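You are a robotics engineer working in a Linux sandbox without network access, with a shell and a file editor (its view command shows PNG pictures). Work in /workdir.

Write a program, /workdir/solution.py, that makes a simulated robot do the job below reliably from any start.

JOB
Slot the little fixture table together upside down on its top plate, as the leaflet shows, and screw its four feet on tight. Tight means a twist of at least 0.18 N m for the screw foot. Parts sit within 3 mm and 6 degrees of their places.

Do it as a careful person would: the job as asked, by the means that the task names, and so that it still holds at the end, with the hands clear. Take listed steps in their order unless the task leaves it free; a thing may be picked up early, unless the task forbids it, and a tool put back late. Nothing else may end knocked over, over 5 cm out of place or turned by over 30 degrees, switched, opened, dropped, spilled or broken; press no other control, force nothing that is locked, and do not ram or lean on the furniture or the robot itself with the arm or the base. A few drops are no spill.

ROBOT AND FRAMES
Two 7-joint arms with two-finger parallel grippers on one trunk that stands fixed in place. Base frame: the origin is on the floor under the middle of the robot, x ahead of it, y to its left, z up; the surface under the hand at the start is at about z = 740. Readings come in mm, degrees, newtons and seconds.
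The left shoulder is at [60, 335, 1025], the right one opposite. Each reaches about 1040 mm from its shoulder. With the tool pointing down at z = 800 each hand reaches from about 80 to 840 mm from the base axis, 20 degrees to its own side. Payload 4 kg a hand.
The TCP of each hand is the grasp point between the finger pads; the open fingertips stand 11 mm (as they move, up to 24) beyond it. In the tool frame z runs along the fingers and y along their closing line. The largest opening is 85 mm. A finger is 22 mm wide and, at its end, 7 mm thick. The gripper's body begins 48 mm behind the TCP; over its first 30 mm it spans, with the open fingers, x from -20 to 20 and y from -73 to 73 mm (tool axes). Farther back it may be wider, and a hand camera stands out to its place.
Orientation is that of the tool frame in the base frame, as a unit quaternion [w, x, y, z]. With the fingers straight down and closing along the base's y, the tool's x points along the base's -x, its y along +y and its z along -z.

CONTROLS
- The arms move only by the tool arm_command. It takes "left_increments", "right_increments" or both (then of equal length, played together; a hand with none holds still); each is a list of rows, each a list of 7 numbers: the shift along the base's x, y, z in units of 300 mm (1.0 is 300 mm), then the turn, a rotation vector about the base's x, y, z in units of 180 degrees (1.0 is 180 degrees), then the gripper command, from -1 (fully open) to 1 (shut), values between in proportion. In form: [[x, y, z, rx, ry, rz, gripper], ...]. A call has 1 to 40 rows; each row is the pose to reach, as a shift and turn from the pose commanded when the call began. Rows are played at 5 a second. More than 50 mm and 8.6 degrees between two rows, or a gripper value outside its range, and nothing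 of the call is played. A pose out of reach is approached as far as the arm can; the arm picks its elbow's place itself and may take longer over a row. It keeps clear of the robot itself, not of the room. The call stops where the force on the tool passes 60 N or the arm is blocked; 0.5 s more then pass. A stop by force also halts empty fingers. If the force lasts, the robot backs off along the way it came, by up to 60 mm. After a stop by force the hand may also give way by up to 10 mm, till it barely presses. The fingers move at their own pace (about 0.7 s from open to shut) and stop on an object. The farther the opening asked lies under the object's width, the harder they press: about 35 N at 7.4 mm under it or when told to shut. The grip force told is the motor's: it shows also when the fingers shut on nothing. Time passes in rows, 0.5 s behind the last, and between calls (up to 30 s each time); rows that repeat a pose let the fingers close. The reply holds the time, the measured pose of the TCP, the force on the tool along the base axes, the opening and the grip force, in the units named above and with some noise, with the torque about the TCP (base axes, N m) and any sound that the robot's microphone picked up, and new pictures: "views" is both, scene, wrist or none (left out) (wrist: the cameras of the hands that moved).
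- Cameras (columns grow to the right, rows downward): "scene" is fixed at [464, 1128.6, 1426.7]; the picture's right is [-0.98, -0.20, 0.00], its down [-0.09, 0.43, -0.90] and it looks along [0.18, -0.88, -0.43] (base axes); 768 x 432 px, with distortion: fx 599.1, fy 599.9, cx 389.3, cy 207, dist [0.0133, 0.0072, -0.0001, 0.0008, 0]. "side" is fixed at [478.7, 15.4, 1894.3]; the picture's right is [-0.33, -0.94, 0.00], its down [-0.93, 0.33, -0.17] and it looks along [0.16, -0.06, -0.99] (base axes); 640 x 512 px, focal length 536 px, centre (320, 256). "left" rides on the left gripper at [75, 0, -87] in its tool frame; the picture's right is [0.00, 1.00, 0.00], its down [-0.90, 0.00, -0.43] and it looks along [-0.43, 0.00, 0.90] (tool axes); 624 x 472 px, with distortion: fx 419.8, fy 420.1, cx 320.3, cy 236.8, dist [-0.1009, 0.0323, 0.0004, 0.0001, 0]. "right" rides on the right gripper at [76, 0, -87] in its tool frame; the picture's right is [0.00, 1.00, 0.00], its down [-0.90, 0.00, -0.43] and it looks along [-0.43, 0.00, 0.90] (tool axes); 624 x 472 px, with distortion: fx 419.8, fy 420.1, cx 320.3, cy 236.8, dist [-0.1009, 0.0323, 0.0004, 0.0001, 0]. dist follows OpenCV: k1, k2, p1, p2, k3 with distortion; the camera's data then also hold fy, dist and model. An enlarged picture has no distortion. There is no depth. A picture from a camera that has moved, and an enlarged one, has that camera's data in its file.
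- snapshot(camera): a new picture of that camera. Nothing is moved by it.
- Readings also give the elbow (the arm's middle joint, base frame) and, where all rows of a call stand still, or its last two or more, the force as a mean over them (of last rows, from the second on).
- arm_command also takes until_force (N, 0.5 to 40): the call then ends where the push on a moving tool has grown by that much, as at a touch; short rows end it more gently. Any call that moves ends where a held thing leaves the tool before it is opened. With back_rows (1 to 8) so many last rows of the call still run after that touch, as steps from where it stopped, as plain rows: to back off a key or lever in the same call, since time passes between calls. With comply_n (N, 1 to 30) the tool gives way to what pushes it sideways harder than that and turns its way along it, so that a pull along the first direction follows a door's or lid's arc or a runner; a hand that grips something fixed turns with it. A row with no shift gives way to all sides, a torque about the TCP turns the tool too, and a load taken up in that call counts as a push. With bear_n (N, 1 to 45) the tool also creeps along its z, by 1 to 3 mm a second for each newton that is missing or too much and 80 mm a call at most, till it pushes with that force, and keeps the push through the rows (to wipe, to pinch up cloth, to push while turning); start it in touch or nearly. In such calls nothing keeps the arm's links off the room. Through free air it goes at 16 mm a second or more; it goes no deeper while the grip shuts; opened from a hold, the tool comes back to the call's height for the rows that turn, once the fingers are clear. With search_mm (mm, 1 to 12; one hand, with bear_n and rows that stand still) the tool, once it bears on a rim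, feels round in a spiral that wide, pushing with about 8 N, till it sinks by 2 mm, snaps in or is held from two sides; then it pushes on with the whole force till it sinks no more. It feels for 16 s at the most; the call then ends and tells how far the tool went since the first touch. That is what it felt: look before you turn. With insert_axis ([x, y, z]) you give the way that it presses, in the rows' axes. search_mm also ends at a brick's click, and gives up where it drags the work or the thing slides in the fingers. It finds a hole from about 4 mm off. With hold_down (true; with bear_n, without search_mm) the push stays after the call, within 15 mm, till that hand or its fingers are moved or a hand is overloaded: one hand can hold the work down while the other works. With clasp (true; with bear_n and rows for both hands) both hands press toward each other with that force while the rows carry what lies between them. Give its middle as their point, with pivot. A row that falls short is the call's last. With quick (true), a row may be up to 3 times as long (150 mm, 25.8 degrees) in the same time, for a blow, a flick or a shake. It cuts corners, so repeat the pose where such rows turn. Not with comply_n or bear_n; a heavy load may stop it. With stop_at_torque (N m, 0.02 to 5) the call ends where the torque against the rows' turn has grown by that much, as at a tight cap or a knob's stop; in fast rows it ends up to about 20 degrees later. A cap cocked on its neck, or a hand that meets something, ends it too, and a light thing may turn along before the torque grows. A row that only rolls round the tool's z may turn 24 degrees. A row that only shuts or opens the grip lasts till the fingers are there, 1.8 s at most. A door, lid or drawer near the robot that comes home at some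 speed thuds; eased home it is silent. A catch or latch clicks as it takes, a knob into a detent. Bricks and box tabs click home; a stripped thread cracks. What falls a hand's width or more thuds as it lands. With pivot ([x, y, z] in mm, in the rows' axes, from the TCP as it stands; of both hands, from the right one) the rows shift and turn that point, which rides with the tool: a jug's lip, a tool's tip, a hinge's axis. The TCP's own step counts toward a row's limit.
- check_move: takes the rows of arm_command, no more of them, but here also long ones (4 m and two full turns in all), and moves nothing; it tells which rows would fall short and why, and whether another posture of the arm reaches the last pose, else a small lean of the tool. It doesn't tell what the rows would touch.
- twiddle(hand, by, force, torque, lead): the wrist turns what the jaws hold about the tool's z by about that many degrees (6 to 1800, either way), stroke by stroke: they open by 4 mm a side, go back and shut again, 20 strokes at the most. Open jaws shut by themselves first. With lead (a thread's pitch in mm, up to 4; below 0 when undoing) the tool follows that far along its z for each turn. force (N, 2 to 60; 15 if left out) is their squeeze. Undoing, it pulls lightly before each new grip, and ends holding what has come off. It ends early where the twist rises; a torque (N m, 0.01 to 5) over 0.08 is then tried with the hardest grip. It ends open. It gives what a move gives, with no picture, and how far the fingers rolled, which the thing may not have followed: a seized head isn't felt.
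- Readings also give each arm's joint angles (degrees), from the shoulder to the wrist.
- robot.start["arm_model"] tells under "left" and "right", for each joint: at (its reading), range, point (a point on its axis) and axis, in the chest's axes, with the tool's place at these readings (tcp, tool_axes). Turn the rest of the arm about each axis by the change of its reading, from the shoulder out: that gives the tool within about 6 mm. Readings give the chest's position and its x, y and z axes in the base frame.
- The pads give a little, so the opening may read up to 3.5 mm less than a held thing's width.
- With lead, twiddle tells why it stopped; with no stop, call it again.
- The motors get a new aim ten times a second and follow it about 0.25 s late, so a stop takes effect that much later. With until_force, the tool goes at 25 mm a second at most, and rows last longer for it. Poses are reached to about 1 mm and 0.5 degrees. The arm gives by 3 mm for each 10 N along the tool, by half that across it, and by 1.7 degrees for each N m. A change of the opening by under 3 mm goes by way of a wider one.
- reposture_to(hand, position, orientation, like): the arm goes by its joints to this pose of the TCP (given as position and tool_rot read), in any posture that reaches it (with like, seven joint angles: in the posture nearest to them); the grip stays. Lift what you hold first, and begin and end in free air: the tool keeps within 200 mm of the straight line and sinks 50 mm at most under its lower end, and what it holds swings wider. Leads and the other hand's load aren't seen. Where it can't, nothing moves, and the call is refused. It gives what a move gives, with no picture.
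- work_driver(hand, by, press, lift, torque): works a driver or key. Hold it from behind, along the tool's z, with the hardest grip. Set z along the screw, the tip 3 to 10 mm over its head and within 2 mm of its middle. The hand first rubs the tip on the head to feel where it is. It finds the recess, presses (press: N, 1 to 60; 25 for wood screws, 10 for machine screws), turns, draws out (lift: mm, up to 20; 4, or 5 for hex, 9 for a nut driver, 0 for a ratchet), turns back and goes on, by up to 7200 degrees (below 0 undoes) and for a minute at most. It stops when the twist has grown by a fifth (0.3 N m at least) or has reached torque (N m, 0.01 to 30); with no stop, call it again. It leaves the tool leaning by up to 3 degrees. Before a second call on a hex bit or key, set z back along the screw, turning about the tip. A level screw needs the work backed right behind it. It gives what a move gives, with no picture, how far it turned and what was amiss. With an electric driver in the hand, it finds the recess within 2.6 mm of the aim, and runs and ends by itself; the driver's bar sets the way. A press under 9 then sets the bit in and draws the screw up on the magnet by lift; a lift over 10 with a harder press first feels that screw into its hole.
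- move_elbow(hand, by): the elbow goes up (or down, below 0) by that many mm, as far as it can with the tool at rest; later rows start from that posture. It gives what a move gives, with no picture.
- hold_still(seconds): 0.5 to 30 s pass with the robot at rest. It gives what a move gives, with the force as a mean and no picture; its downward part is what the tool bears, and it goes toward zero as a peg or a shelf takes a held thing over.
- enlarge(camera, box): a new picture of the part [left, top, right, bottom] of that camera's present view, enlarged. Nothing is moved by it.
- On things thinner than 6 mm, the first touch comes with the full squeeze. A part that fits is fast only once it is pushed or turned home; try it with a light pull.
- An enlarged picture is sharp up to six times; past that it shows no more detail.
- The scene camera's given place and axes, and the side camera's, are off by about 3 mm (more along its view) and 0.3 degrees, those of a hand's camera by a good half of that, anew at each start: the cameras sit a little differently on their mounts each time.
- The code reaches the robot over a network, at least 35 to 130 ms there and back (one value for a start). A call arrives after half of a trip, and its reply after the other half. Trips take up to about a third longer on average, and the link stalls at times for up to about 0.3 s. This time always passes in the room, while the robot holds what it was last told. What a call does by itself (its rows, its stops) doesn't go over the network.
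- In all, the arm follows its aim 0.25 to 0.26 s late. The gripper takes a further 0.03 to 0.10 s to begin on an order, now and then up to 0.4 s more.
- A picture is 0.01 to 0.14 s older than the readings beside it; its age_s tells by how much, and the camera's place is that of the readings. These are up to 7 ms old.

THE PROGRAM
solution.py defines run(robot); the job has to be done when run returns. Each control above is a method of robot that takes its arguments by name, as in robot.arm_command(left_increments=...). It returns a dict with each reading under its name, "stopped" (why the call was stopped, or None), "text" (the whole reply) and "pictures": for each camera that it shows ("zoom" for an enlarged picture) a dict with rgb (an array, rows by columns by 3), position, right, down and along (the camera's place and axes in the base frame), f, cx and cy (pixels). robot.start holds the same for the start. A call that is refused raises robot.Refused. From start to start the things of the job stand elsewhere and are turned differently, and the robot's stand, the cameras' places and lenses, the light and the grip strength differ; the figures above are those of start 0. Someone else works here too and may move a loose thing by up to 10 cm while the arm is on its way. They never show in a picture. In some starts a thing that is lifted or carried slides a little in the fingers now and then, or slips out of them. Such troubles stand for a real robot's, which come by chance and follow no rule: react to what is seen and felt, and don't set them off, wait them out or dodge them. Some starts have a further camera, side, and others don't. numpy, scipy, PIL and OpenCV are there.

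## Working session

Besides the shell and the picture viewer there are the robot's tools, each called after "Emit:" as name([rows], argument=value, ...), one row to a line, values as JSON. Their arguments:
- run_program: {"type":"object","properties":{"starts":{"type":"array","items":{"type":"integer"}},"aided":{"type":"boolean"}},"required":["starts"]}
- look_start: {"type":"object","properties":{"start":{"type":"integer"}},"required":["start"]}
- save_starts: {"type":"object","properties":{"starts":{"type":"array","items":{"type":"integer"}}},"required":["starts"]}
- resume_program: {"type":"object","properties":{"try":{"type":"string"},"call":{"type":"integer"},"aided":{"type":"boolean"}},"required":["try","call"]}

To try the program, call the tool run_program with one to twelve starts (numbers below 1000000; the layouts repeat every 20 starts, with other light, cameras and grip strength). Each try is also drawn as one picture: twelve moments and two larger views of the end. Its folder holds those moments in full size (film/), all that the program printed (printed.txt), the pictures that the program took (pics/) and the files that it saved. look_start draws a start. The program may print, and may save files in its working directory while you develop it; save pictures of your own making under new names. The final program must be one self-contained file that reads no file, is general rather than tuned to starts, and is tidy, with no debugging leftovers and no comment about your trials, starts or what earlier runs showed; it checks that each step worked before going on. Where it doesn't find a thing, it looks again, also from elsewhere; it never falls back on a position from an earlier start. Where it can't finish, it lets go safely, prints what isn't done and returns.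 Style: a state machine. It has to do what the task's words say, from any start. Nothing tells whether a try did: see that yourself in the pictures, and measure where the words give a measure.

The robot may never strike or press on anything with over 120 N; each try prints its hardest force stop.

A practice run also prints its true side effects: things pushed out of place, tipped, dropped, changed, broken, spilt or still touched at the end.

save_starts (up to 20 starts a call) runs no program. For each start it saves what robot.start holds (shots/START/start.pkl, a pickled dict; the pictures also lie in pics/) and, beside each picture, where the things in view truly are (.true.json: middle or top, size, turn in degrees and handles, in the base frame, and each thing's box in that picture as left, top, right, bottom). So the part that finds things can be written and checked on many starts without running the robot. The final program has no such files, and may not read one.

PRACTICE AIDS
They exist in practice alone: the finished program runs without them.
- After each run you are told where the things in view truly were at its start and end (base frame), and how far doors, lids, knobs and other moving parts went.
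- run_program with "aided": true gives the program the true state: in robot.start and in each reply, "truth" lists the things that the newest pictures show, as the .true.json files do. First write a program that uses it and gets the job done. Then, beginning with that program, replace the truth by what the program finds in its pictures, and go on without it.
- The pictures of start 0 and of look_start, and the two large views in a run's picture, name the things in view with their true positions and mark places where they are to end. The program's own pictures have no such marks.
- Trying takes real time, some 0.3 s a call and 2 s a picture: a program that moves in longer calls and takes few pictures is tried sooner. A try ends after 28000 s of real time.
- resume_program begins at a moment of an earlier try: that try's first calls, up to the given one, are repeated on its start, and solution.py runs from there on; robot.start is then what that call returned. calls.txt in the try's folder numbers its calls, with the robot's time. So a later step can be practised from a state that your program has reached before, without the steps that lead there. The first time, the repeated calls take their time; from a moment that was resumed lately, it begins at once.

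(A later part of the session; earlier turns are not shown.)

```bash
cd /workdir && cat src/00_head.py src/10_shapes.py src/15_hand.py
```

```text
"""Slot the fixture table together on its top plate and screw its four feet on.

Units are mm, degrees and newtons.  A pose is a 4 x 4 matrix in the robot's base frame.
"""
import itertools
from collections import Counter, namedtuple
from functools import cached_property, lru_cache, partial

import cv2
import numpy as np
from scipy import ndimage
from scipy.spatial.transform import Rotation

X, Y, Z = np.eye(3)
BENCH_HEIGHT = 740.0


# ---------------------------------------------------------------- poses

def shift(x=0.0, y=0.0, z=0.0):
    pose = np.eye(4)
    pose[:3, 3] = x, y, z
    return pose


def turn(axis, degrees=1.0):
    pose = np.eye(4)
    pose[:3, :3] = cv2.Rodrigues(np.radians(degrees) * np.asarray(axis, float))[0]
    return pose


def inverse(pose):
    return np.linalg.inv(pose)


def carry(pose, points):
    """Points of a pose's own frame in the frame outside; a stack of poses gives a stack."""
    points = np.asarray(points, float)
    origin = pose[..., :3, 3] if points.ndim == 1 else pose[..., None, :3, 3]
    return points @ np.swapaxes(pose[..., :3, :3], -1, -2) + origin


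def nudged(pose, step):
    """The pose shifted by step[:3] and turned about its origin by the vector step[3:]."""
    moved = turn(step[3:6]) @ pose
    moved[:3, 3] = pose[:3, 3] + step[:3]
    return moved


def raised(pose, height):
    return shift(z=height) @ pose


def step_between(start, end):
    rotation = Rotation.from_matrix(end[:3, :3] @ start[:3, :3].T)
    return np.r_[end[:3, 3] - start[:3, 3], rotation.as_rotvec(degrees=True)]


def heading(pose):
    return np.degrees(np.arctan2(pose[1, 0], pose[0, 0]))


def unit(vector):
    return vector / np.maximum(np.linalg.norm(vector, axis=-1, keepdims=True), 1e-12)


def length(vector):
    return np.linalg.norm(vector, axis=-1)


def angle_between(a, b):
    return np.degrees(np.arccos(np.clip(np.sum(unit(a) * unit(b), axis=-1), -1, 1)))


def swing_between(start, end):
    """The rotation vector of the least turn from one direction to another."""
    return unit(np.cross(start, end)) * angle_between(start, end)


def wrapped(degrees, period=360.0):
    return (degrees + period / 2) % period - period / 2


def in_batches(function, poses, size):
    return np.concatenate([function(poses[first:first + size]) for first in range(0, len(poses), size)] or [[]])

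# ---------------------------------------------------------------- shapes

def rectangle(half_x, half_y, x=0.0, y=0.0):
    return np.array([[-1, -1], [1, -1], [1, 1], [-1, 1]]) * [half_x, half_y] + [x, y]


def circle(radius, x=0.0, y=0.0, sides=24):
    angles = np.arange(sides) * 2 * np.pi / sides
    return np.c_[np.cos(angles), np.sin(angles)] * radius / np.cos(np.pi / sides) + [x, y]


def rounded(half_x, half_y, radius):
    angles = np.radians(np.add.outer((180, 270, 0, 90), (0, 30, 60, 90)))
    middles = rectangle(half_x - radius, half_y - radius)[:, None]
    return (middles + radius * np.stack([np.cos(angles), np.sin(angles)], axis=-1)).reshape(-1, 2)


def rim(outline, z, facing=1, spacing=5.0):
    """Edge samples round a level face, which lies to the left of its outline.

    A sample is a point, the edge's direction and the normals of the two faces that meet there.
    """
    samples = []
    corners = np.c_[outline, np.full(len(outline), z)]
    for start, end in zip(corners, np.roll(corners, -1, axis=0)):
        count = max(1, round(length(end - start) / spacing))
        along = unit(end - start)
        for share in (np.arange(count) + 0.5) / count:
            samples.append([start + share * (end - start), along, np.cross(along, Z), facing * Z])
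    return np.array(samples)


def uprights(outline, low, high, spacing=5.0):
    """Edge samples along z through the corners of an outline."""
    walls = unit(np.cross(np.c_[np.roll(outline, -1, axis=0) - outline, np.zeros(len(outline))], Z))
    count = max(1, round((high - low) / spacing))
    return np.array([[[*corner, low + (high - low) * (k + 0.5) / count], Z, before, after]
                     for corner, before, after in zip(outline, np.roll(walls, 1, axis=0), walls)
                     for k in range(count)])


def prism(outline, low, high, spacing=5.0):
    """Edge samples of an outline drawn out along z."""
    return np.concatenate([rim(outline, high, 1, spacing), rim(outline, low, -1, spacing),
                           uprights(outline, low, high, spacing)])


def rib_edges(outline, holes):
    """Edge samples of a rib that stands on its edge, from its outline in x and z."""
    edges = [prism(np.array(outline, float), -2, 2, 4.0)]
    edges += [rim(circle(8, x, sides=16)[::-1], 2 * side, side)[:, [0, 1, 3, 3]]
              for x in holes for side in (1, -1)]
    return [np.concatenate(edges) @ turn(X, 90)[:3, :3].T]


def notched_side(half_length, notches):
    """A rib's notched side, as its lower side from left to right."""
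    notch = np.array([[-4.8, -18], [-2.3, -14], [-2.3, 0.3], [2.3, 0.3], [2.3, -14], [4.8, -18]])
    return np.vstack([[-half_length, -14], [2.5 - half_length, -18],
                      *[notch + [x, 0] for x in notches],
                      [half_length - 2.5, -18], [half_length, -14]])


def block(half_x, half_y, low, high, x=0.0, y=0.0, rounding=0.0):
    """A box, as its middle, its half sizes and the radius of its upright edges."""
    return [x, y, (low + high) / 2, half_x, half_y, (high - low) / 2, rounding]


def peg(radius, low, high, x=0.0, y=0.0):
    return block(radius, radius, low, high, x, y, radius)


def skin_of(blocks, spacing):
    """Points that cover the surface of the blocks."""
    skin = []
    for box in np.asarray(blocks, float):
        half, rounding = box[3:6], box[6]
        ticks = [np.linspace(-h, h, int(np.ceil(2 * h / spacing)) + 1) for h in half]
        points = np.stack(np.meshgrid(*ticks), axis=-1).reshape(-1, 3)
        points = points[np.any(np.abs(points) > half - 1e-6, axis=1)]
        core = np.clip(points[:, :2], rounding - half[:2], half[:2] - rounding)
        out = points[:, :2] - core
        points[:, :2] = core + unit(out) * np.minimum(length(out), rounding)[:, None]
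        skin.append(points + box[:3])
    return np.concatenate(skin)


def rests(base, period, step, tilts=()):
    """One way of lying: for each heading, the turns of the tilts that it may take on uneven ground."""
    return [np.array([turn(Z, yaw) @ turn(Y, tilt) @ base for tilt in (0, *tilts, *np.negative(tilts))])
            for yaw in np.arange(0, period, step)]


class Shape:
    """A kind of rigid thing.

    Edge samples are for the cameras and blocks for keeping clear of it.  The points of its spine
    show one of its colours from all sides.
    """

    def __init__(self, name, edges, blocks, colours=(), spine=((0, 0, 0),), ways_to_lie=()):
        self.name = name
        self.edges = np.concatenate(edges) if edges else np.zeros((0, 4, 3))
        bend = angle_between(self.edges[:, 2], self.edges[:, 3])
        self.smooth = (bend > 1) & (bend < 35)
        self.blocks = np.array(blocks, float)
        self.low = (self.blocks[:, :3] - self.blocks[:, 3:6]).min(axis=0)
        self.high = (self.blocks[:, :3] + self.blocks[:, 3:6]).max(axis=0)
        self.colours = colours
        self.spine = np.array(spine, float)
        self.ways_to_lie = ways_to_lie

    @lru_cache(maxsize=32)
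    def skin(self, spacing=8.0):
        return skin_of(self.blocks, spacing)

    def core(self, spacing, inset):
        """The skin's points, drawn in from the shape's bounds by the inset."""
        return np.clip(self.skin(spacing), np.minimum(self.low + inset, 0), np.maximum(self.high - inset, 0))

    def corners(self, margin=0.0):
        return np.array(list(itertools.product(*zip(self.low - margin, self.high + margin))))

    def facing(self, eyes, chosen=slice(None)):
        """Which edge samples show from these places, given in the shape's own frame."""
        edges = self.edges[chosen]
        first, second = (eyes @ edges[:, k].T > np.sum(edges[:, 0] * edges[:, k], axis=1)
                         for k in (2, 3))
        return np.where(self.smooth[chosen], first ^ second, first | second)


class Thing:
    """A shape at a pose; a doubtful one wants a closer look."""

    def __init__(self, shape, pose, doubtful=False):
        self.shape = shape
        self.pose = pose
        self.doubtful = doubtful

    @property
    def middle(self):
        return self.pose[:3, 3]

    def distance(self, points, limit=30.0):
        """How far the points lie from the thing (below 0 inside it), up to the limit."""
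        local = carry(inverse(self.pose), points)
        result = np.full(local.shape[:-1], float(limit))
        near = np.all((local > self.shape.low - limit) & (local < self.shape.high + limit), axis=-1)
        if near.any():
            boxes = self.shape.blocks
            out = np.abs(local[near][:, None] - boxes[:, :3]) - boxes[:, 3:6]
            flat = out[..., :2] + boxes[:, 6:]
            side = length(np.maximum(flat, 0)) + np.minimum(flat.max(axis=-1), 0) - boxes[:, 6]
            gaps = (np.hypot(np.maximum(side, 0), np.maximum(out[..., 2], 0))
                    + np.minimum(np.maximum(side, out[..., 2]), 0))
            result[near] = np.minimum(gaps.min(axis=1), limit)
        return result

    def hides(self, eye, points):
        """Whether the thing stands between the eye and each point."""
        back = inverse(self.pose)
        eye = carry(back, eye)
        rays = carry(back, points) - eye
        rays[np.abs(rays) < 1e-9] = 1e-9
        boxes = self.shape.blocks
        half = boxes[:, 3:6] - 0.1 - boxes[:, 6:] * [0.3, 0.3, 0]
        first = (boxes[:, :3] - half - eye) / rays[:, None]
        second = (boxes[:, :3] + half - eye) / rays[:, None]
        enter = np.minimum(first, second).max(axis=-1)
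        leave = np.maximum(first, second).min(axis=-1)
        return np.any((enter < leave) & (leave > 0) & (enter < 1 - 0.5 / length(rays)[:, None]), axis=1)


HIDDEN, WOOD, GREEN, RED, BLACK, GREY, WHITE, CREAM = range(8)
STEEL = (BLACK, GREY, WHITE)
UPRIGHT = np.eye(4)
SLIGHT_TILTS = (2, 4, 7, 10, 14, 19)
STEEP_TILTS = (5, 10, 17, 25, 34, 44)
LONG_RIB_X = (82.5, 47.5, -47.5, -82.5)
CROSS_RIB_Y = (-132.5, -97.5, 0.0, 97.5, 132.5)
CORNERS = ((65, -115), (65, 115), (-65, -115), (-65, 115))
SLOTS = list(itertools.product(LONG_RIB_X, (-65.4, 65.4)))
HOLES = list(itertools.product((-64.5, -21.5, 21.5, 64.5), (-115, -69, -23, 23, 69, 115)))
TAB = np.array([[-12, -18], [-12, -21.7], [-10.2, -23.5], [10.2, -23.5], [12, -21.7], [12, -18]])
RIB_RESTS = [way for roll in (0, 50, -50, 90, -90) for way in rests(turn(X, roll), 180, 2, SLIGHT_TILTS)]

PLATE = Shape(
    "top plate",
    [rim(rectangle(100, 150), 0, spacing=12)[:, [0, 1, 3, 3]]]
    + [rim(rectangle(4.3, 15.6, *at), 0, spacing=3) for at in SLOTS]
    + [rim(rectangle(2.2, 12.5, *at)[::-1], 0, spacing=4) for at in SLOTS]
    + [rim(circle(8, *at, sides=12)[::-1], 0) for at in HOLES],
    [block(100, 150, -6, 0)], (BLACK, GREY))
LONG_RIB = Shape(
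    "long rib",
    rib_edges([[-144, -18], *TAB - [65, 0], *TAB + [65, 0], [144, -18],
               *-notched_side(144, CROSS_RIB_Y)], (-69, -23, 23, 69)),
    [block(144, 2, -18, -0.3), block(12, 2, -23.5, -18, -65), block(12, 2, -23.5, -18, 65)]
    + [block(half, 2, -0.3, 18, side * x) for side in (-1, 1)
       for x, half in ((48.75, 46.45), (115, 15.2), (139.4, 4.6))],
    STEEL, [(x, 0, z) for x in (-120, -85, -46, 46, 85, 120) for z in (-10, 10)], RIB_RESTS)
CROSS_RIB = Shape(
    "cross rib",
    rib_edges([*notched_side(94, LONG_RIB_X[::-1]), [94, 18], [-94, 18]], (-21.5, 21.5)),
    [block(94, 2, 0.3, 18), block(45.2, 2, -18, 0.3)]
    + [block(half, 2, -18, 0.3, side * x) for side in (-1, 1) for x, half in ((65, 15.2), (89.4, 4.6))],
    STEEL, [(x, 0, z) for x in (-70, -38, 0, 38, 70) for z in (-10, 10)], RIB_RESTS)
LEG = Shape(
    "stub leg",
    [uprights(rounded(14.7, 14.7, 2), -39, 39), prism(circle(3.5, sides=12), 40, 58, 3.0)]
    + [rim(rectangle(14.2, 14.2), 40 * side, side) for side in (1, -1)],
    [block(14.8, 14.8, -40, 40, rounding=2.5), peg(4, 40, 58)],
    STEEL, [(side, side, z) for side in (-7, 7) for z in (-30, 0, 30)],
    rests(UPRIGHT, 90, 11.25) + rests(turn(Y, 90), 360, 7.5, STEEP_TILTS)
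    + rests(turn(Y, 90) @ turn(Z, 45), 360, 7.5, STEEP_TILTS)
    + [way for lean in (15, 30, 45, 60) for way in rests(turn(Y, lean), 360, 15)])
BAR = Shape(
    "tie bar",
    [prism(rounded(78, 12, 5), -3, 3)]
    + [rim(circle(4.5, x, sides=16)[::-1], 3 * side, side)[:, [0, 1, 3, 3]]
       for x in (-65, 65) for side in (1, -1)],
    [block(78, 12, -3, 3, rounding=5)],
    (RED,), [(x, 0, 0) for x in (-54, -27, 0, 27, 54)],
    rests(UPRIGHT, 180, 3, SLIGHT_TILTS + (26, 34)) + rests(turn(X, 90), 180, 3, SLIGHT_TILTS))
FOOT = Shape(
    "screw foot",
    [prism(circle(9, sides=12), -10, -6), prism(circle(16.2), -6, 6, 2.0), rim(circle(14.7), 9)],
    [peg(9, -10, -6), peg(17, -6, 6), peg(15, 6, 9)],
    (BLACK,), [(x, y, 0) for x, y in circle(12, sides=6)],
    [way for pitch in (0, 180, 90, -90) for way in rests(turn(Y, pitch), 180, 30, (12, 26, 42))])
LONG_RACK = Shape(
    "long rib rack",
    [rim(rectangle(150, 115), 0, spacing=10)[:, [0, 1, 3, 3]]],
    [block(150, 115, -12, 0)] + [block(5, 64, 0, 20, x, -42.5) for x in (-117, 117)], (GREEN,))
CROSS_RACK = Shape(
    "cross rib rack",
    [rim(rectangle(160, 128), 0, spacing=10)[:, [0, 1, 3, 3]]],
    [block(160, 128, -12, 0)] + [block(5, 82, 0, 18, x, 36) for x in (-120, 10)]
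    + [peg(3, 0, 13, x, -100) for x in (-100, -30, 40, 110)]
    + [block(17, 4, 0, 7, x, y) for x in (83, 137) for y in (-9, 81)], (GREEN,))
LEAFLET = Shape(
    "leaflet",
    [rim(rectangle(148.5, 210, 148.5), 0, spacing=8)],
    [block(148.5, 210, -40, 0, 148.5)], (WHITE, CREAM),
    [(x, y, 0) for x in (7, 40) for y in (-203, -110, 110, 203)])
BENCH_TOP = Thing(Shape("bench", [], [block(450, 800, -60, 0, 800)]), shift(z=BENCH_HEIGHT))
LEAFLET_LEAN = shift(z=4) @ turn(Y, -60)
RACKED = {LONG_RACK: [(LONG_RIB, shift(0, y, 26)) for y in (-95, -60, -25, 10)],
          CROSS_RACK: [(CROSS_RIB, shift(-55, y, 22)) for y in (106, 71, 36, 1, -34)]
          + [(BAR, shift(x, 36, 10) @ turn(Z, 90)) for x in (83, 137)]}

Seat = namedtuple("Seat", "shape pose")
SEATS = ([Seat(LONG_RIB, shift(x, 0, 18) @ turn(Z, 90)) for x in LONG_RIB_X]
         + [Seat(CROSS_RIB, shift(0, y, 18)) for y in CROSS_RIB_Y]
         + [Seat(LEG, shift(x, y, 40)) for x, y in CORNERS]
         + [Seat(BAR, shift(0, y, 83)) for y in (-115, 115)]
         + [Seat(FOOT, shift(x, y, 96)) for x, y in CORNERS])


@lru_cache(maxsize=4)
def table_shape(filled):
    """The plate together with the parts in these seats."""
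    edges, blocks = [PLATE.edges], [PLATE.blocks]
    for shape, pose in (SEATS[number] for number in filled):
        edges.append(shape.edges @ pose[:3, :3].T + np.outer([1, 0, 0, 0], pose[:3, 3]))
        boxes = shape.blocks
        blocks.append(np.c_[carry(pose, boxes[:, :3]), boxes[:, 3:6] @ np.abs(pose[:3, :3].T), boxes[:, 6]])
    return Shape("table", edges, np.concatenate(blocks), STEEL)


# ---------------------------------------------------------------- the hand and its grasps

DOWN = turn(Y, 180)
BACKED_OFF = shift(z=-58)
HOVER = 20.0
WIDEST, NEARLY_SHUT = 85.0, 1.0
HALF_PAD = 11.0
HAND_BODY = [block(20, 70, -92, -48), peg(44, -340, -92), block(22, 20, -125, -78, 80),
             block(22, 46, -175, -122, 60), block(12, 20, -125, -78, -44)]

Grasp = namedtuple("Grasp", "pose width opening cost square thin")
Handling = namedtuple("Handling", "grasps period entry lean rests")


def finger_reach(opening):
    """How far the fingertips stand beyond the TCP at this opening."""
    return np.sqrt(57.15 ** 2 - (opening / 2 - 5) ** 2) - 32.8


def finger_blocks(opening):
    """Tips, fingers, knuckles and the links behind them, in pairs."""
    tip, inner = finger_reach(opening), opening / 2
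    return [block(half, (outer - start) / 2, tip - high, tip - low, 0, side * (inner + (outer + start) / 2))
            for half, start, outer, low, high in ((HALF_PAD, 0, 7.5, 0, 6), (HALF_PAD, 0, 14, 6, 39),
                                                  (18, 1, 33, 39, 62), (19, 10, max(64 - inner, 33), 56, 72))
            for side in (-1, 1)]


def hand_shape(opening):
    return Shape("hand", [], finger_blocks(opening) + HAND_BODY)


def halo(blocks, margin):
    """Points at a margin round the blocks, so close that nothing thin gets between them."""
    return skin_of(np.add(blocks, [0, 0, 0, margin, margin, margin, margin]), 2 * margin + 3)


@lru_cache(maxsize=64)
def hand_skin(*openings):
    """Points round the hand at each of these openings."""
    fingers = np.array([finger_blocks(opening) for opening in set(openings)])
    return np.concatenate([halo(fingers[:, first:last].reshape(-1, 7), margin)
                           for first, last, margin in ((0, 2, 1.2), (2, 4, 2.0), (4, 8, 5.0))]
                          + [halo(HAND_BODY, 10.0)])


def clearance(skin, poses, obstacles, limit=30.0):
    """For each of a stack of poses, the least distance between the skin and the obstacles."""
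    def least(batch):
        points = carry(batch, skin)
        low, high = points.min(axis=(0, 1)) - limit, points.max(axis=(0, 1)) + limit
        gaps = np.full(len(batch), float(limit))
        for thing, corners in zip(obstacles, bounds):
            if np.all((corners.min(axis=0) < high) & (corners.max(axis=0) > low)):
                gaps = np.minimum(gaps, thing.distance(points, limit).min(axis=-1))
        return gaps

    bounds = [carry(thing.pose, thing.shape.corners()) for thing in obstacles]
    return in_batches(least, np.reshape(poses, (-1, 4, 4)), 4)


def both_ways(angles):
    return sorted({*angles, *np.negative(angles)})


def pinches(frames, width, depth, tilts, skews=(0,), cost=0.0, play=18):
    """Grasps from above each frame that shut along its y, the pads reaching so deep under its origin.

    A tilt leans the hand about the closing line and a skew across it.  A grasp with no depth is
    for a thin thing: the fingertips feel for the ground beside it.
    """
    grasps = []
    for frame, tilt, skew, roll in itertools.product(frames, both_ways(tilts), both_ways(skews), (0, 180)):
        corner = HALF_PAD * np.sign(tilt)
        pose = (frame @ turn(X, skew) @ shift(corner * max(0, 1 - abs(tilt) / 45), 0, -depth) @ turn(Y, tilt)
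                @ shift(-corner, 0, finger_reach(width)) @ DOWN @ turn(Z, roll))
        awkwardness = (cost + abs(frame[0, 3]) / 10 + (tilt / 22) ** 2
                       + abs(skew) / 4 + (skew / 12) ** 4 * (1 + abs(tilt) / 8) * (not depth))
        grasps.append(Grasp(pose, width, width + play, awkwardness, abs(skew) < 5, not depth))
    return grasps


def along_length(offsets, rolls, height=0):
    return [shift(x) @ turn(X, roll) @ shift(z=height) for x in both_ways(offsets) for roll in rolls]


PRESSES = pinches([turn(Z, yaw) for yaw in range(0, 180, 15)], NEARLY_SHUT, 0, (0, 15, 30, 45))
RIB_GRASPS = (pinches(along_length((0, 22), (0, 180)), 4, 4, (0, 10, 20, 30, 38))
              + pinches(along_length((0, 22, 44), (0, 180), 18), 4, 9, (0, 15, 30), cost=5.0, play=10)
              + pinches(along_length((0, 22, 44), (90, -90)), 36, 0, (0, 12), (0, 8), play=9))
BAR_GRASPS = (pinches(along_length((0, 25), (0,)), 24, 0, (0, 8, 16, 24), (0, 4, 8, 12, 15, 17.5), play=9)
              + pinches(along_length((48,), (0,)), 24, 0, (0, 16), (0, 8), cost=2.0, play=9)
              + pinches(along_length((22,), (90, -90)), 6, 4, (0, 15, 30)))
LEG_SIDES = [turn(Z, yaw) @ shift(z=10) @ turn(Y, 90) for yaw in range(0, 360, 90)]
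LEG_GRASPS = (pinches([shift(z=20) @ turn(Z, yaw) for yaw in (0, 90)], 30, 12, (0, 10, 20, 30, 40, 50))
              + pinches(LEG_SIDES, 30, 11, (0, 20, 35, 45, 55))
              + pinches(LEG_SIDES, 30, 3, (0, 25, 45), (0, 10, 20), cost=2.0)
              + pinches([shift(z=z) @ side for z in (20, -20, -38) for side in LEG_SIDES], 30, 6,
                        (0, 30, 45), (0, 12), cost=4.0, play=12))
FOOT_FACES = [turn(Z, yaw) @ turn(Y, pitch) for yaw in range(0, 180, 15) for pitch in (0, 180)]
FOOT_RIMS = [turn(Z, yaw) @ turn(X, 90) for yaw in range(0, 360, 15)]
FOOT_GRASPS = (pinches(FOOT_FACES, 34, 6.5, (0, 12, 24, 36, 48, 58))
               + pinches(FOOT_FACES, 34, 1.5, (0, 24), cost=2.0, play=9)
               + pinches([frame @ turn(Z, 90) for frame in FOOT_RIMS[::2]], 34, 5, (0,), cost=2.0, play=9)
               + pinches(FOOT_RIMS, 19, 6, (0,), cost=3.0) + pinches(FOOT_RIMS, 19, -2, (0,), cost=5.0, play=9))

# For each part: its grasps, the turn after which it looks the same, how deep it goes into its
# seat, how far the hand may lean there, and the ways in which it may be set down on the bench.
HANDLING = {
    LONG_RIB: Handling(RIB_GRASPS, 180, 5.5, 40, along_length((0,), (90, -90))),
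    CROSS_RIB: Handling(RIB_GRASPS, 180, 36.0, 40, along_length((0,), (90, -90))),
    LEG: Handling(LEG_GRASPS, 90, 36.0, 32, [UPRIGHT] + [turn(Y, 90) @ turn(Z, yaw) for yaw in range(0, 360, 90)]),
    BAR: Handling(BAR_GRASPS, 180, 18.0, 26, [UPRIGHT]),
    FOOT: Handling(FOOT_GRASPS, 90, 12.0, 2, [UPRIGHT, turn(Y, 180)]),
}
```

```bash
cd /workdir && cat src/20_vision.py src/30_arm.py
```

```text
# ---------------------------------------------------------------- pictures

FLAT = np.diag([10.0, 10.0, 0.01, 0.001, 0.001, 10.0])
FREE = np.diag([10.0, 10.0, 10.0, 10.0, 10.0, 10.0])
WOOD_RGB = np.array([170, 135, 98], np.float32)
TONE_UNIT = 1e-4
DIRECTIONS = 8
FAINT = 0.5


class Picture:
    """An undistorted picture from a hand's camera, with the hands that may be in it."""

    def __init__(self, data, arm):
        self.rgb = data["rgb"]
        self.size = np.array(self.rgb.shape[1::-1])
        self.focal = data["f"]
        self.centre = np.array([data["cx"], data["cy"]]) - 0.5
        self.arm = arm
        self.tool = arm.pose
        self.hands = [Thing(Shape("hand", [], finger_blocks(arm.width) + HAND_BODY[:1]), arm.pose), arm.other.hand]
        smooth = cv2.GaussianBlur(self.rgb.astype(np.float32), (0, 0), 0.7)
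        self.tones = (np.log(smooth + 20.0) / TONE_UNIT).astype(np.uint16)

    @property
    def pose(self):
        return self.tool @ self.arm.mount

    @property
    def eye(self):
        return self.pose[:3, 3]

    @cached_property
    def colours(self):
        """The name of each pixel's colour, with the bench's wood as the white balance."""
        rgb = cv2.GaussianBlur(self.rgb.astype(np.float32), (0, 0), 1.0) * WOOD_RGB / self.arm.wood
        red, green, blue = np.moveaxis(np.log(rgb + 8.0), -1, 0)
        colours = np.select(
            [red - green > 0.5, (red - green < -0.14) & (blue - green < -0.07), rgb[..., 1] < 62,
             (red - blue > 0.36) & (rgb[..., 1] > 82), rgb[..., 1] < 150, red - blue > 0.07],
            [RED, GREEN, BLACK, WOOD, GREY, CREAM], WHITE).astype(np.uint8)
        for hand in self.hands:
            for box in hand.shape.blocks:
                corners = carry(hand.pose, Shape("block", [], [box]).corners())
                if ((corners - self.eye) @ self.pose[:3, 2]).min() > 10:
                    cv2.fillConvexPoly(colours, cv2.convexHull(self.project(corners).astype(np.int32)), HIDDEN)
        colours[[0, -1]] = colours[:, [0, -1]] = HIDDEN
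        return colours

    def project(self, points):
        local = (points - self.eye) @ self.pose[:3, :3]
        return local[..., :2] / np.maximum(local[..., 2:], 1.0) * self.focal + self.centre

    def shows(self, points, things=()):
        """Whether each point lies in the picture, with no hand and none of the things before it."""
        pixels = self.project(points)
        shown = np.all((pixels > 3) & (pixels < self.size - 4), axis=1)
        for thing in (*self.hands, *things):
            if shown.any():
                shown[shown] = ~thing.hides(self.eye, points[shown])
        return shown

    def pixels_at(self, points):
        pixels = np.clip(self.project(points) + 0.5, 0, self.size - 1).astype(np.int32)
        return pixels[..., 1], pixels[..., 0]

    def colour_at(self, points):
        return self.colours[self.pixels_at(points)]

    def brightness_at(self, points):
        return np.median(self.tones[self.pixels_at(points)]) * TONE_UNIT

    def edges_shown(self, thing, others):
        """The thing's edge samples that the picture should show, in the thing's own frame."""
        eye = carry(inverse(thing.pose), self.eye)
        edges = thing.shape.edges[thing.shape.facing(eye)]
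        edges = edges[np.abs(np.sum(unit(edges[:, 0] - eye) * edges[:, 1], axis=1)) < 0.96]
        return edges[self.shows(carry(thing.pose, edges[:, 0]), [thing, *others])]

    def contrast_across(self, edges, pose, reach):
        """Contrast along a short line across each edge sample.

        Gives the offsets along the lines, how far a step of the pose takes each sample along its
        line, and the contrasts.
        """
        points, along = carry(pose, edges[:, 0]), edges[:, 1] @ pose[:3, :3].T
        across = unit(np.cross(along, points - self.eye))
        pixel = max(np.median(length(points - self.eye)) / self.focal, reach / 16, 0.25)
        steps = int(np.ceil(max(reach / pixel, 1.5) * 2)) + 2
        offsets = np.arange(-steps, steps + 1) * pixel / 2
        lines = points[:, None] + offsets[:, None] * across[:, None]
        tones = sum(cv2.remap(self.tones, self.project(lines + k * along[:, None]).astype(np.float32), None,
                              cv2.INTER_LINEAR, borderMode=cv2.BORDER_REPLICATE) * (TONE_UNIT / 3)
                    for k in (-0.8, 0, 0.8))
        levers = np.c_[across, np.radians(np.cross(points - pose[:3, 3], across))]
        return offsets[2:-2], levers, length(tones[:, 4:] - tones[:, :-4])

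    def nearest_edges(self, thing, others, reach):
        """For the thing's edge samples: (levers, offsets of the picture's edges, their strengths)."""
        edges = self.edges_shown(thing, others)
        if not len(edges):
            return np.zeros((0, 6)), np.zeros(0), np.zeros(0)
        offsets, levers, contrast = self.contrast_across(edges, thing.pose, reach)
        before, here, after = contrast[:, :-2], contrast[:, 1:-1], contrast[:, 2:]
        strength = np.where((here >= before) & (here > after), here ** 2 / (here ** 2 + 0.1 ** 2), 0)
        best = np.argmax(strength * np.exp(-(offsets[1:-1] / offsets[-1]) ** 2), axis=1)
        before, here, after, strength = (values[np.arange(len(best)), best]
                                         for values in (before, here, after, strength))
        fine = np.clip((after - before) / np.maximum(4 * here - 2 * before - 2 * after, 1e-6), -0.5, 0.5)
        return levers, offsets[best + 1] + fine * (offsets[1] - offsets[0]), strength


def colour_share(pictures, points, colours, axis=()):
    """In what share of their views the points show one of the colours; 0 where there is no view."""
    right = seen = 0
    for picture in pictures:
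        found = picture.colour_at(points)
        right = right + np.isin(found, colours).sum(axis=axis)
        seen = seen + (found != HIDDEN).sum(axis=axis)
    return right / np.maximum(seen, 1)


def settle(rows, gaps, weights, amounts, reach):
    """Small amounts for which rows @ amounts meets the gaps, with no heed to those far out."""
    for scale in (1.0, 0.6, 0.4, 0.3, 0.3):
        trusted = rows.T * weights / (1 + ((gaps - rows @ amounts) / (scale * reach)) ** 2) ** 2
        amounts = np.linalg.solve(trusted @ rows + np.eye(len(amounts)), trusted @ gaps)
    return amounts


def fit(shape, pose, pictures, others=(), freedom=FREE, reaches=(3.0, 2.0, 1.2, 0.8)):
    """Draw the shape's edges onto those in the pictures.

    Each row of freedom is a step (shift, turn) that the pose may well be off by.  Gives the pose,
    and the share of the edges that are found where that pose has them.
    """
    start, amounts, support = pose, np.zeros(len(freedom)), 0.0
    for reach in reaches:
        found = [picture.nearest_edges(Thing(shape, pose), others, reach) for picture in pictures]
        levers, offsets, weights = map(np.concatenate, zip(*found))
        if len(offsets) < 10:
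            return pose, 0.0
        slack = np.repeat([0.6 + 0.6 * length(pose[:3, 3] - picture.eye) / picture.focal for picture in pictures],
                          [len(each[1]) for each in found])
        rows = levers @ freedom.T
        gaps = offsets + rows @ amounts
        amounts = settle(rows, gaps, weights, amounts, reach)
        pose = nudged(start, amounts @ freedom)
        support = np.mean(weights * (np.abs(gaps - rows @ amounts) < slack))
    return pose, support


def slide_onto(shape, pose, pictures, others, steps):
    """The pose after that one of the small steps which puts most contrast under the edges."""
    scores = np.zeros(len(steps))
    for picture in pictures:
        edges = picture.edges_shown(Thing(shape, pose), others)
        if len(edges):
            swing = np.radians(length(steps[:, 3:]).max()) * length(edges[:, 0]).max()
            offsets, levers, contrast = picture.contrast_across(edges, pose, length(steps[:, :3]).max() + swing)
            index = (steps @ levers.T - offsets[0]) / (offsets[1] - offsets[0]) + 0.5
            index = np.clip(index, 0, len(offsets) - 1).astype(np.int32)
            scores += (contrast / (contrast + 0.2))[np.arange(len(edges)), index].sum(axis=1)
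    return nudged(pose, steps[np.argmax(scores - 1e-3 * length(steps))])


def in_axes(pose, spans):
    """Six steps of these sizes along and about the pose's own axes."""
    return np.diag(spans) @ np.kron(np.eye(2), pose[:3, :3].T)


def grid_of_steps(spans, counts):
    """All sums of the steps in spans, each taken from minus to plus itself."""
    return np.array(list(itertools.product(*(np.linspace(-1, 1, count) for count in counts)))) @ spans


def flat_steps(span, turn_span):
    return grid_of_steps(np.diag([span, span, 0, 0, 0, turn_span])[[0, 1, 5]], (15, 15, 9))


class Sketch:
    """A picture's edges, sorted by direction at about a millimetre a pixel; those of the known things are faint."""

    def __init__(self, picture, known):
        self.picture = picture
        self.scale = np.clip((BENCH_HEIGHT - picture.eye[2]) / picture.pose[2, 2] / picture.focal, 0.2, 1.0)
        strokes, support = [np.zeros((0, 2, 3))], [[]]
        for thing in known:
            others = [other for other in known if other is not thing]
            _, offsets, strengths = picture.nearest_edges(thing, others, 1.0)
            strokes.append(carry(thing.pose, [[1, -5], [1, 5]] @ picture.edges_shown(thing, others)[:, :2]))
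            support.append(strengths * (abs(offsets) < 1.2))
        strokes, self.support = np.concatenate(strokes), np.concatenate(support)
        self.points = strokes.mean(axis=1)
        tones = self.shrunk(picture.tones * np.float32(TONE_UNIT))
        along_x, along_y = (cv2.Sobel(tones, cv2.CV_32F, *order) / 8 for order in ((1, 0), (0, 1)))
        doubled = np.sum((along_x + 1j * along_y) ** 2, axis=-1)
        doubled /= np.abs(doubled) + 0.045 ** 2
        lines = ((picture.project(strokes) + 0.5) * self.scale).astype(np.int32)
        doubled *= cv2.polylines(np.ones(doubled.shape, np.float32), lines, False, FAINT, 3)
        maps = [np.maximum((-doubled * np.exp(-2j * np.pi * k / DIRECTIONS)).real, 0).astype(np.float32) ** 2
                for k in range(DIRECTIONS)]
        maps = [cv2.GaussianBlur(cv2.dilate(layer, np.ones((3, 3))), (0, 0), 1.2) for layer in maps]
        self.maps = (1 + 254 * np.stack(maps, axis=-1)).astype(np.uint8)
        self.maps[self.shrunk(np.float32(picture.colours == HIDDEN)) > 0] = HIDDEN
        self.maps[-1] = self.maps[:, -1] = HIDDEN

    def shrunk(self, image):
        return cv2.resize(image, None, fx=self.scale, fy=self.scale, interpolation=cv2.INTER_AREA)

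    def meet(self, shape, chosen, poses):
        """For each pose, how many of the chosen edge samples meet an edge, and how many show."""
        picture, edges = self.picture, shape.edges[chosen]
        ends = np.c_[np.r_[edges[:, 0], edges[:, 0] + edges[:, 1]], np.ones(2 * len(edges))].astype(np.float32)
        local = (inverse(picture.pose) @ poses)[:, :3].astype(np.float32)
        x, y, depth = np.moveaxis(local @ ends.T, 1, 0)
        pixels = (x + 1j * y) * (picture.focal / np.maximum(depth, 1)) + complex(*picture.centre + 0.5)
        at, ahead = np.split(pixels * float(self.scale), 2, axis=1)
        layer = np.rint(np.angle(ahead - at) * (DIRECTIONS / np.pi)).astype(np.int32) % DIRECTIONS
        met = self.maps[np.clip(at.imag, 0, self.maps.shape[0] - 1).astype(np.int32),
                        np.clip(at.real, 0, self.maps.shape[1] - 1).astype(np.int32), layer]
        met *= shape.facing(-np.einsum("nij,ni->nj", local[..., :3], local[..., 3]), chosen)
        return np.c_[met.sum(axis=1) / 255, np.count_nonzero(met, axis=1)]


def likeness(shape, poses, sketches, samples):
    """For each of many poses, how well so many of the shape's edge samples meet the sketches' edges."""
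    def mean_met(batch):
        sums = np.zeros((len(batch), 2))
        for sketch in sketches:
            in_view = sketch.picture.colour_at(batch[:, :3, 3]) != HIDDEN
            if in_view.any():
                sums[in_view] += sketch.meet(shape, chosen, batch[in_view])
        return sums[:, 0] / (sums[:, 1] + 0.2 * len(chosen))

    chosen = np.random.default_rng(0).permutation(len(shape.edges))[:samples]
    return in_batches(mean_met, poses, 200000 // samples)


def best_poses(shape, poses, shares, sketches, count):
    """So many of the poses, unlike each other, at which the shape best matches the edges and the colours."""
    for samples, keep in ((36, 20000), (240, 8000)):
        order = np.argsort(-likeness(shape, poses, sketches, samples) * shares)[:keep]
        poses, shares = poses[order], shares[order]
    best = []
    while len(poses) and len(best) < count:
        best.append(poses[0])
        poses = poses[(length(poses[:, :3, 3] - poses[0, :3, 3]) > 12)
                      | (angle_between(poses[:, :3, 2], poses[0, :3, 2]) > 50)]
    return np.reshape(best, (-1, 4, 4)).astype(float)


def strewn(shape, count, spread):
    """So many small moves in the shape's own frame, the same at each call; the first is none."""
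    steps = np.random.default_rng(0).normal(size=(count, 6)) * spread
    steps[0] = 0
    steps[:, 3:] *= 77 / length(np.cross(np.eye(3), shape.high))
    return np.array([nudged(np.eye(4), step) for step in steps])


def climbed(shape, poses, sketches):
    """Each pose moved to the best match with the sketches round it, if need be turned over."""
    for spread in (6.0, 4.0, 2.5, 1.5):
        moves = strewn(shape, 80, spread)
        trials = poses[:, None] @ np.r_[moves, moves[:20] @ turn(X, 180)]
        scores = likeness(shape, trials.reshape(-1, 4, 4), sketches, 120).reshape(trials.shape[:2])
        poses = trials[np.arange(len(poses)), scores.argmax(axis=1)]
    return poses


# ---------------------------------------------------------------- the arms

UPPER_ARM, FOREARM, WRIST_TO_TCP = 420.8, 314.4, 309.5
LONGEST_STRETCH = 729.0
ROW_UNITS = np.array([300.0, 300.0, 300.0, 180.0, 180.0, 180.0])
CAMERA_SQUINT = turn(Y, 19)
FOREARM_SHAPE = Shape("forearm", [], [peg(48, -45, FOREARM + 45)])


class Setback(Exception):
    """A step went otherwise than meant; the job looks round and takes it up again."""


class Rig:
    """The robot with its newest readings."""

    def __init__(self, robot):
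        self.robot = robot
        self.readings = robot.start
        self.arms = (Arm(self, "left"), Arm(self, "right"))

    def call(self, control, **arguments):
        """Run a control that gives readings; tells why it was stopped, or None."""
        try:
            self.readings = getattr(self.robot, control)(**arguments)
        except self.robot.Refused as refusal:
            raise Setback(f"{control} was refused: {refusal}") from None
        return self.readings["stopped"]

    def play(self, routes, **options):
        """Play each arm's poses as rows; tells why the arms stopped, or None."""
        for first in range(0, max(map(len, routes.values())), 40):
            parts = {arm: poses[first:first + 40] for arm, poses in routes.items()}
            stopped = self.call("arm_command", **options,
                                **{f"{arm.name}_increments": arm.rows(part) for arm, part in parts.items()})
            for arm, part in parts.items():
                arm.follow_aim(part[-1], stopped)
            for arm in self.arms:
                arm.check_load()
            if stopped and not options:
                raise Setback(f"a free move was stopped: {stopped}")
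            if stopped:
                return stopped
        return None


class Arm:
    """One arm: its readings, its load, its reach, its moves and its camera."""

    def __init__(self, rig, name):
        self.rig = rig
        self.name = name
        self.side = 1 if name == "left" else -1
        self.model = rig.readings["arm_model"][name]
        self.chest = shift(*rig.readings["chest position"])
        self.shoulder = carry(self.chest, [60, 335 * self.side, 0])
        self.dead_ends = []
        self.rest = shift(400, 500 * self.side, 1000) @ turn(Z, 180) @ DOWN
        self.opening = WIDEST
        self.aim = self.pose
        self.held = self.grasp = None
        lens = rig.robot.snapshot(camera=name)["pictures"][name]
        camera = shift(*lens["position"])
        camera[:3, :3] = Rotation.from_matrix(np.c_[lens["right"], lens["down"], lens["along"]]).as_matrix()
        self.lens = lens
        self.mount = inverse(self.pose) @ camera
        self.wood = WOOD_RGB

    def reading(self, what):
        return np.array(self.rig.readings[f"{self.name}_{what}"], float)

    @property
    def other(self):
        return self.rig.arms[self.side > 0]

    @property
    def pose(self):
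        pose = shift(*self.reading("position"))
        pose[:3, :3] = Rotation.from_quat(np.roll(self.reading("tool_rot"), -1)).as_matrix()
        return pose

    @property
    def width(self):
        return float(self.reading("grip_width"))

    @property
    def joints(self):
        return self.reading("joint angles")

    @property
    def roll(self):
        """The last joint's angle, counted so that it grows as the tool turns about its z."""
        return self.side * self.joints[6]

    @property
    def twisted(self):
        """Whether the wrist is about straight, bent over backward or rolled near to its end."""
        return self.joints[5] < 5 or abs(self.roll) > 130

    @property
    def hand(self):
        return Thing(hand_shape(self.width), self.pose)

    @property
    def forearm(self):
        wrist = carry(self.pose, -WRIST_TO_TCP * Z)
        return Thing(FOREARM_SHAPE, shift(*wrist) @ turn(swing_between(Z, self.reading("elbow") - wrist)))

    @property
    def swivel(self):
        """How far the elbow has swung outward from its highest place."""
        span, upper_arm = self.forearm.middle - self.shoulder, self.reading("elbow") - self.shoulder
        out = unit(np.cross(Z, span))
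        return np.degrees(np.arctan2(self.side * upper_arm @ out, upper_arm @ np.cross(unit(span), out)))

    @property
    def load(self):
        """The held part in the base frame; held has it in the tool's frame."""
        return self.held and Thing(self.held.shape, self.pose @ self.held.pose)

    def check_load(self):
        if self.held and self.width < self.grasp.width / 2:
            name, self.held = self.held.shape.name, None
            raise Setback(f"the {name} slipped out of the {self.name} hand")

    def skin(self):
        """Points round the hand and its load, in the tool's frame."""
        if self.held:
            return np.r_[hand_skin(self.grasp.width), carry(self.held.pose, self.held.shape.skin())]
        return hand_skin(round(self.opening))

    def pose_at(self, joints):
        """The tool's pose at these joint angles."""
        pose, tool = self.chest, shift(*self.model["tcp"])
        tool[:3, :3] = np.transpose(self.model["tool_axes"])
        for point, axis, angle in zip(np.array(self.model["point"]), self.model["axis"], joints - self.model["at"]):
            pose = pose @ shift(*point) @ turn(axis, angle) @ shift(*-point)
        return pose @ tool

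    def posture(self, poses):
        """About how the arm stands at these poses: shoulder to wrist, the wrist's bend and its roll."""
        span = poses[..., :3, 3] - WRIST_TO_TCP * poses[..., :3, 2] - self.shoulder
        stretch = np.clip(length(span), 200, UPPER_ARM + FOREARM - 1)[..., None]
        ahead = (UPPER_ARM ** 2 - FOREARM ** 2 + stretch ** 2) / (2 * stretch)
        out = unit(np.cross(Z, span))
        elbow_way = 0.96 * np.cross(unit(span), out) + 0.28 * self.side * out
        forearm = (stretch - ahead) * unit(span) - np.sqrt(UPPER_ARM ** 2 - ahead ** 2) * elbow_way
        x, y, z = np.moveaxis(np.einsum("...i,...ij->...j", forearm, poses[..., :3, :3]), -1, 0)
        return length(span), np.degrees(np.arctan2(np.hypot(x, y), z)), -np.degrees(np.arctan2(y, x))

    def strain(self, poses):
        """How awkward each pose is for the arm; infinite where it is out of reach."""
        stretch, bend, roll = self.posture(poses)
        wrist = poses[..., :2, 3] - WRIST_TO_TCP * poses[..., :2, 2]
        excesses = ((stretch - 705) / 20, (440 - stretch) / 60, (430 - length(wrist)) / 15,
                    (-self.side * wrist[..., 1] - 60) / 15, (48 - bend) / 8, (bend - 100) / 8,
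                    abs(roll) / 200, (abs(roll) - 95) / 20)
        reached = (stretch > 320) & (stretch < LONGEST_STRETCH) & (bend > 24) & (bend < 110) & (abs(roll) < 140)
        failures = sum((length(poses[..., :3, 3] - end[:3, 3]) < 70) * (poses[..., :3, 2] @ end[:3, 2] > 0.93)
                       for end in self.dead_ends)
        return np.where(reached, np.maximum(excesses, 0).sum(axis=0) + 15 * failures, np.inf)

    def within_reach(self, pose):
        """The pose, leaned about the TCP by as much as the arm needs to get there."""
        axis = unit(np.cross(pose[:3, 2], pose[:3, 3] - self.shoulder))
        for lean in range(60):
            leaned = nudged(pose, np.r_[0, 0, 0, lean * axis])
            stretch, bend, _ = self.posture(leaned)
            if stretch < LONGEST_STRETCH + 2 and bend < 114:
                break
        return leaned

    def route(self, stations, pace=45.0):
        """Rows' poses from the aim through the stations, rolling the way round that the wrist allows."""
        start, roll, poses = self.aim, self.roll, []
        for end in stations:
            swing = swing_between(start[:3, 2], end[:3, 2])
            twist = heading(inverse(turn(swing) @ start) @ end)
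            if abs(twist) > 20:
                wanted = self.posture(end)[2] - roll
                twist = wanted + wrapped(twist - wanted)
            step = np.r_[end[:3, 3] - start[:3, 3], swing]
            count = int(max(length(step[:3]) / pace, np.hypot(length(swing), twist) / min(7.5, pace))) + 1
            poses += [nudged(start, step * k / count) @ turn(Z, twist * k / count) for k in range(1, count + 1)]
            start, roll = end, self.posture(end)[2]
        return poses

    def rows(self, poses):
        grip = float(np.clip(1 - 2 * self.opening / WIDEST, -1, 1))
        return [[*(step_between(self.aim, pose) / ROW_UNITS).tolist(), grip] for pose in poses]

    def follow_aim(self, end, stopped):
        """Keep track of the commanded pose, from which the next rows count."""
        text = self.rig.readings["text"]
        if stopped and "row's line" in text:
            step, got = step_between(self.aim, end), step_between(self.aim, self.pose)
            self.aim = nudged(self.aim, step * (got @ step) / max(step @ step, 1e-9))
        elif stopped or "out of reach" in text:
            self.aim = self.pose
        else:
            self.aim = end

    def play(self, poses, **options):
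        return self.rig.play({self: list(poses)}, **options)

    def move(self, *stations, pace=45.0, **options):
        poses = self.route(stations, pace)
        return self.play(poses + poses[-1:], **options)

    def can_play(self, poses):
        reply = self.rig.robot.check_move(**{f"{self.name}_increments": self.rows(poses)})
        return "fall short" not in reply["text"]

    def raise_elbow(self):
        """Bring the elbow up again if it has drifted far to one side."""
        if not -24 < self.swivel < np.clip(self.joints[5], 28, 55):
            self.follow_aim(self.aim, self.rig.call("move_elbow", hand=self.name, by=300))

    def reposture(self, joints):
        pose = self.pose_at(joints)
        self.rig.call("reposture_to", hand=self.name, position=pose[:3, 3].tolist(), like=joints.tolist(),
                      orientation=np.roll(Rotation.from_matrix(pose[:3, :3]).as_quat(), 1).tolist())
        self.aim = self.pose
        self.check_load()

    def trim(self, share=1.0):
        """In free air, count what the hand hangs beside its aim as part of the aim."""
        self.aim = nudged(self.aim, share * step_between(self.aim, self.pose))

    def grip(self, opening):
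        self.opening = opening
        self.play([self.aim] * 2)

    def lift(self, height):
        self.move(self.within_reach(raised(self.aim, height)), pace=12)

    def let_go(self):
        """Open the hand and draw it back along its fingers."""
        self.held = None
        self.grip(self.grasp.opening)
        self.move(self.within_reach(self.aim @ BACKED_OFF), pace=15)
        self.trim()

    def sighting(self, target, distance, turns):
        """The tool's poses at which its camera looks at the target from the z of each turn."""
        poses = turns @ turn(Z, 180) @ DOWN @ CAMERA_SQUINT
        poses[..., :3, 3] = target + distance * turns[..., :3, 2] - poses[..., :3, :3] @ self.mount[:3, 3]
        return poses

    def picture(self, subject=None):
        """A picture from the hand's camera: all of its view, or enlarged round the subject's points."""
        size = np.array(self.lens["rgb"].shape[1::-1])
        middle, half = size / 2, size / 2
        if subject is not None:
            local = carry(inverse(self.pose @ self.mount), subject)
            pixels = local[:, :2] / np.maximum(local[:, 2:], 1) * self.lens["f"] + [self.lens["cx"], self.lens["cy"]]
            pixels = np.clip(pixels, 0, size)
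            half = half * np.clip(np.max(np.ptp(pixels, axis=0) / size), 0.18, 1.0)
            middle = np.clip((pixels.min(axis=0) + pixels.max(axis=0)) / 2, half, size - half)
        box = np.rint(np.r_[middle - half, middle + half]).astype(int).tolist()
        return Picture(self.rig.robot.enlarge(camera=self.name, box=box)["pictures"]["zoom"], self)
```

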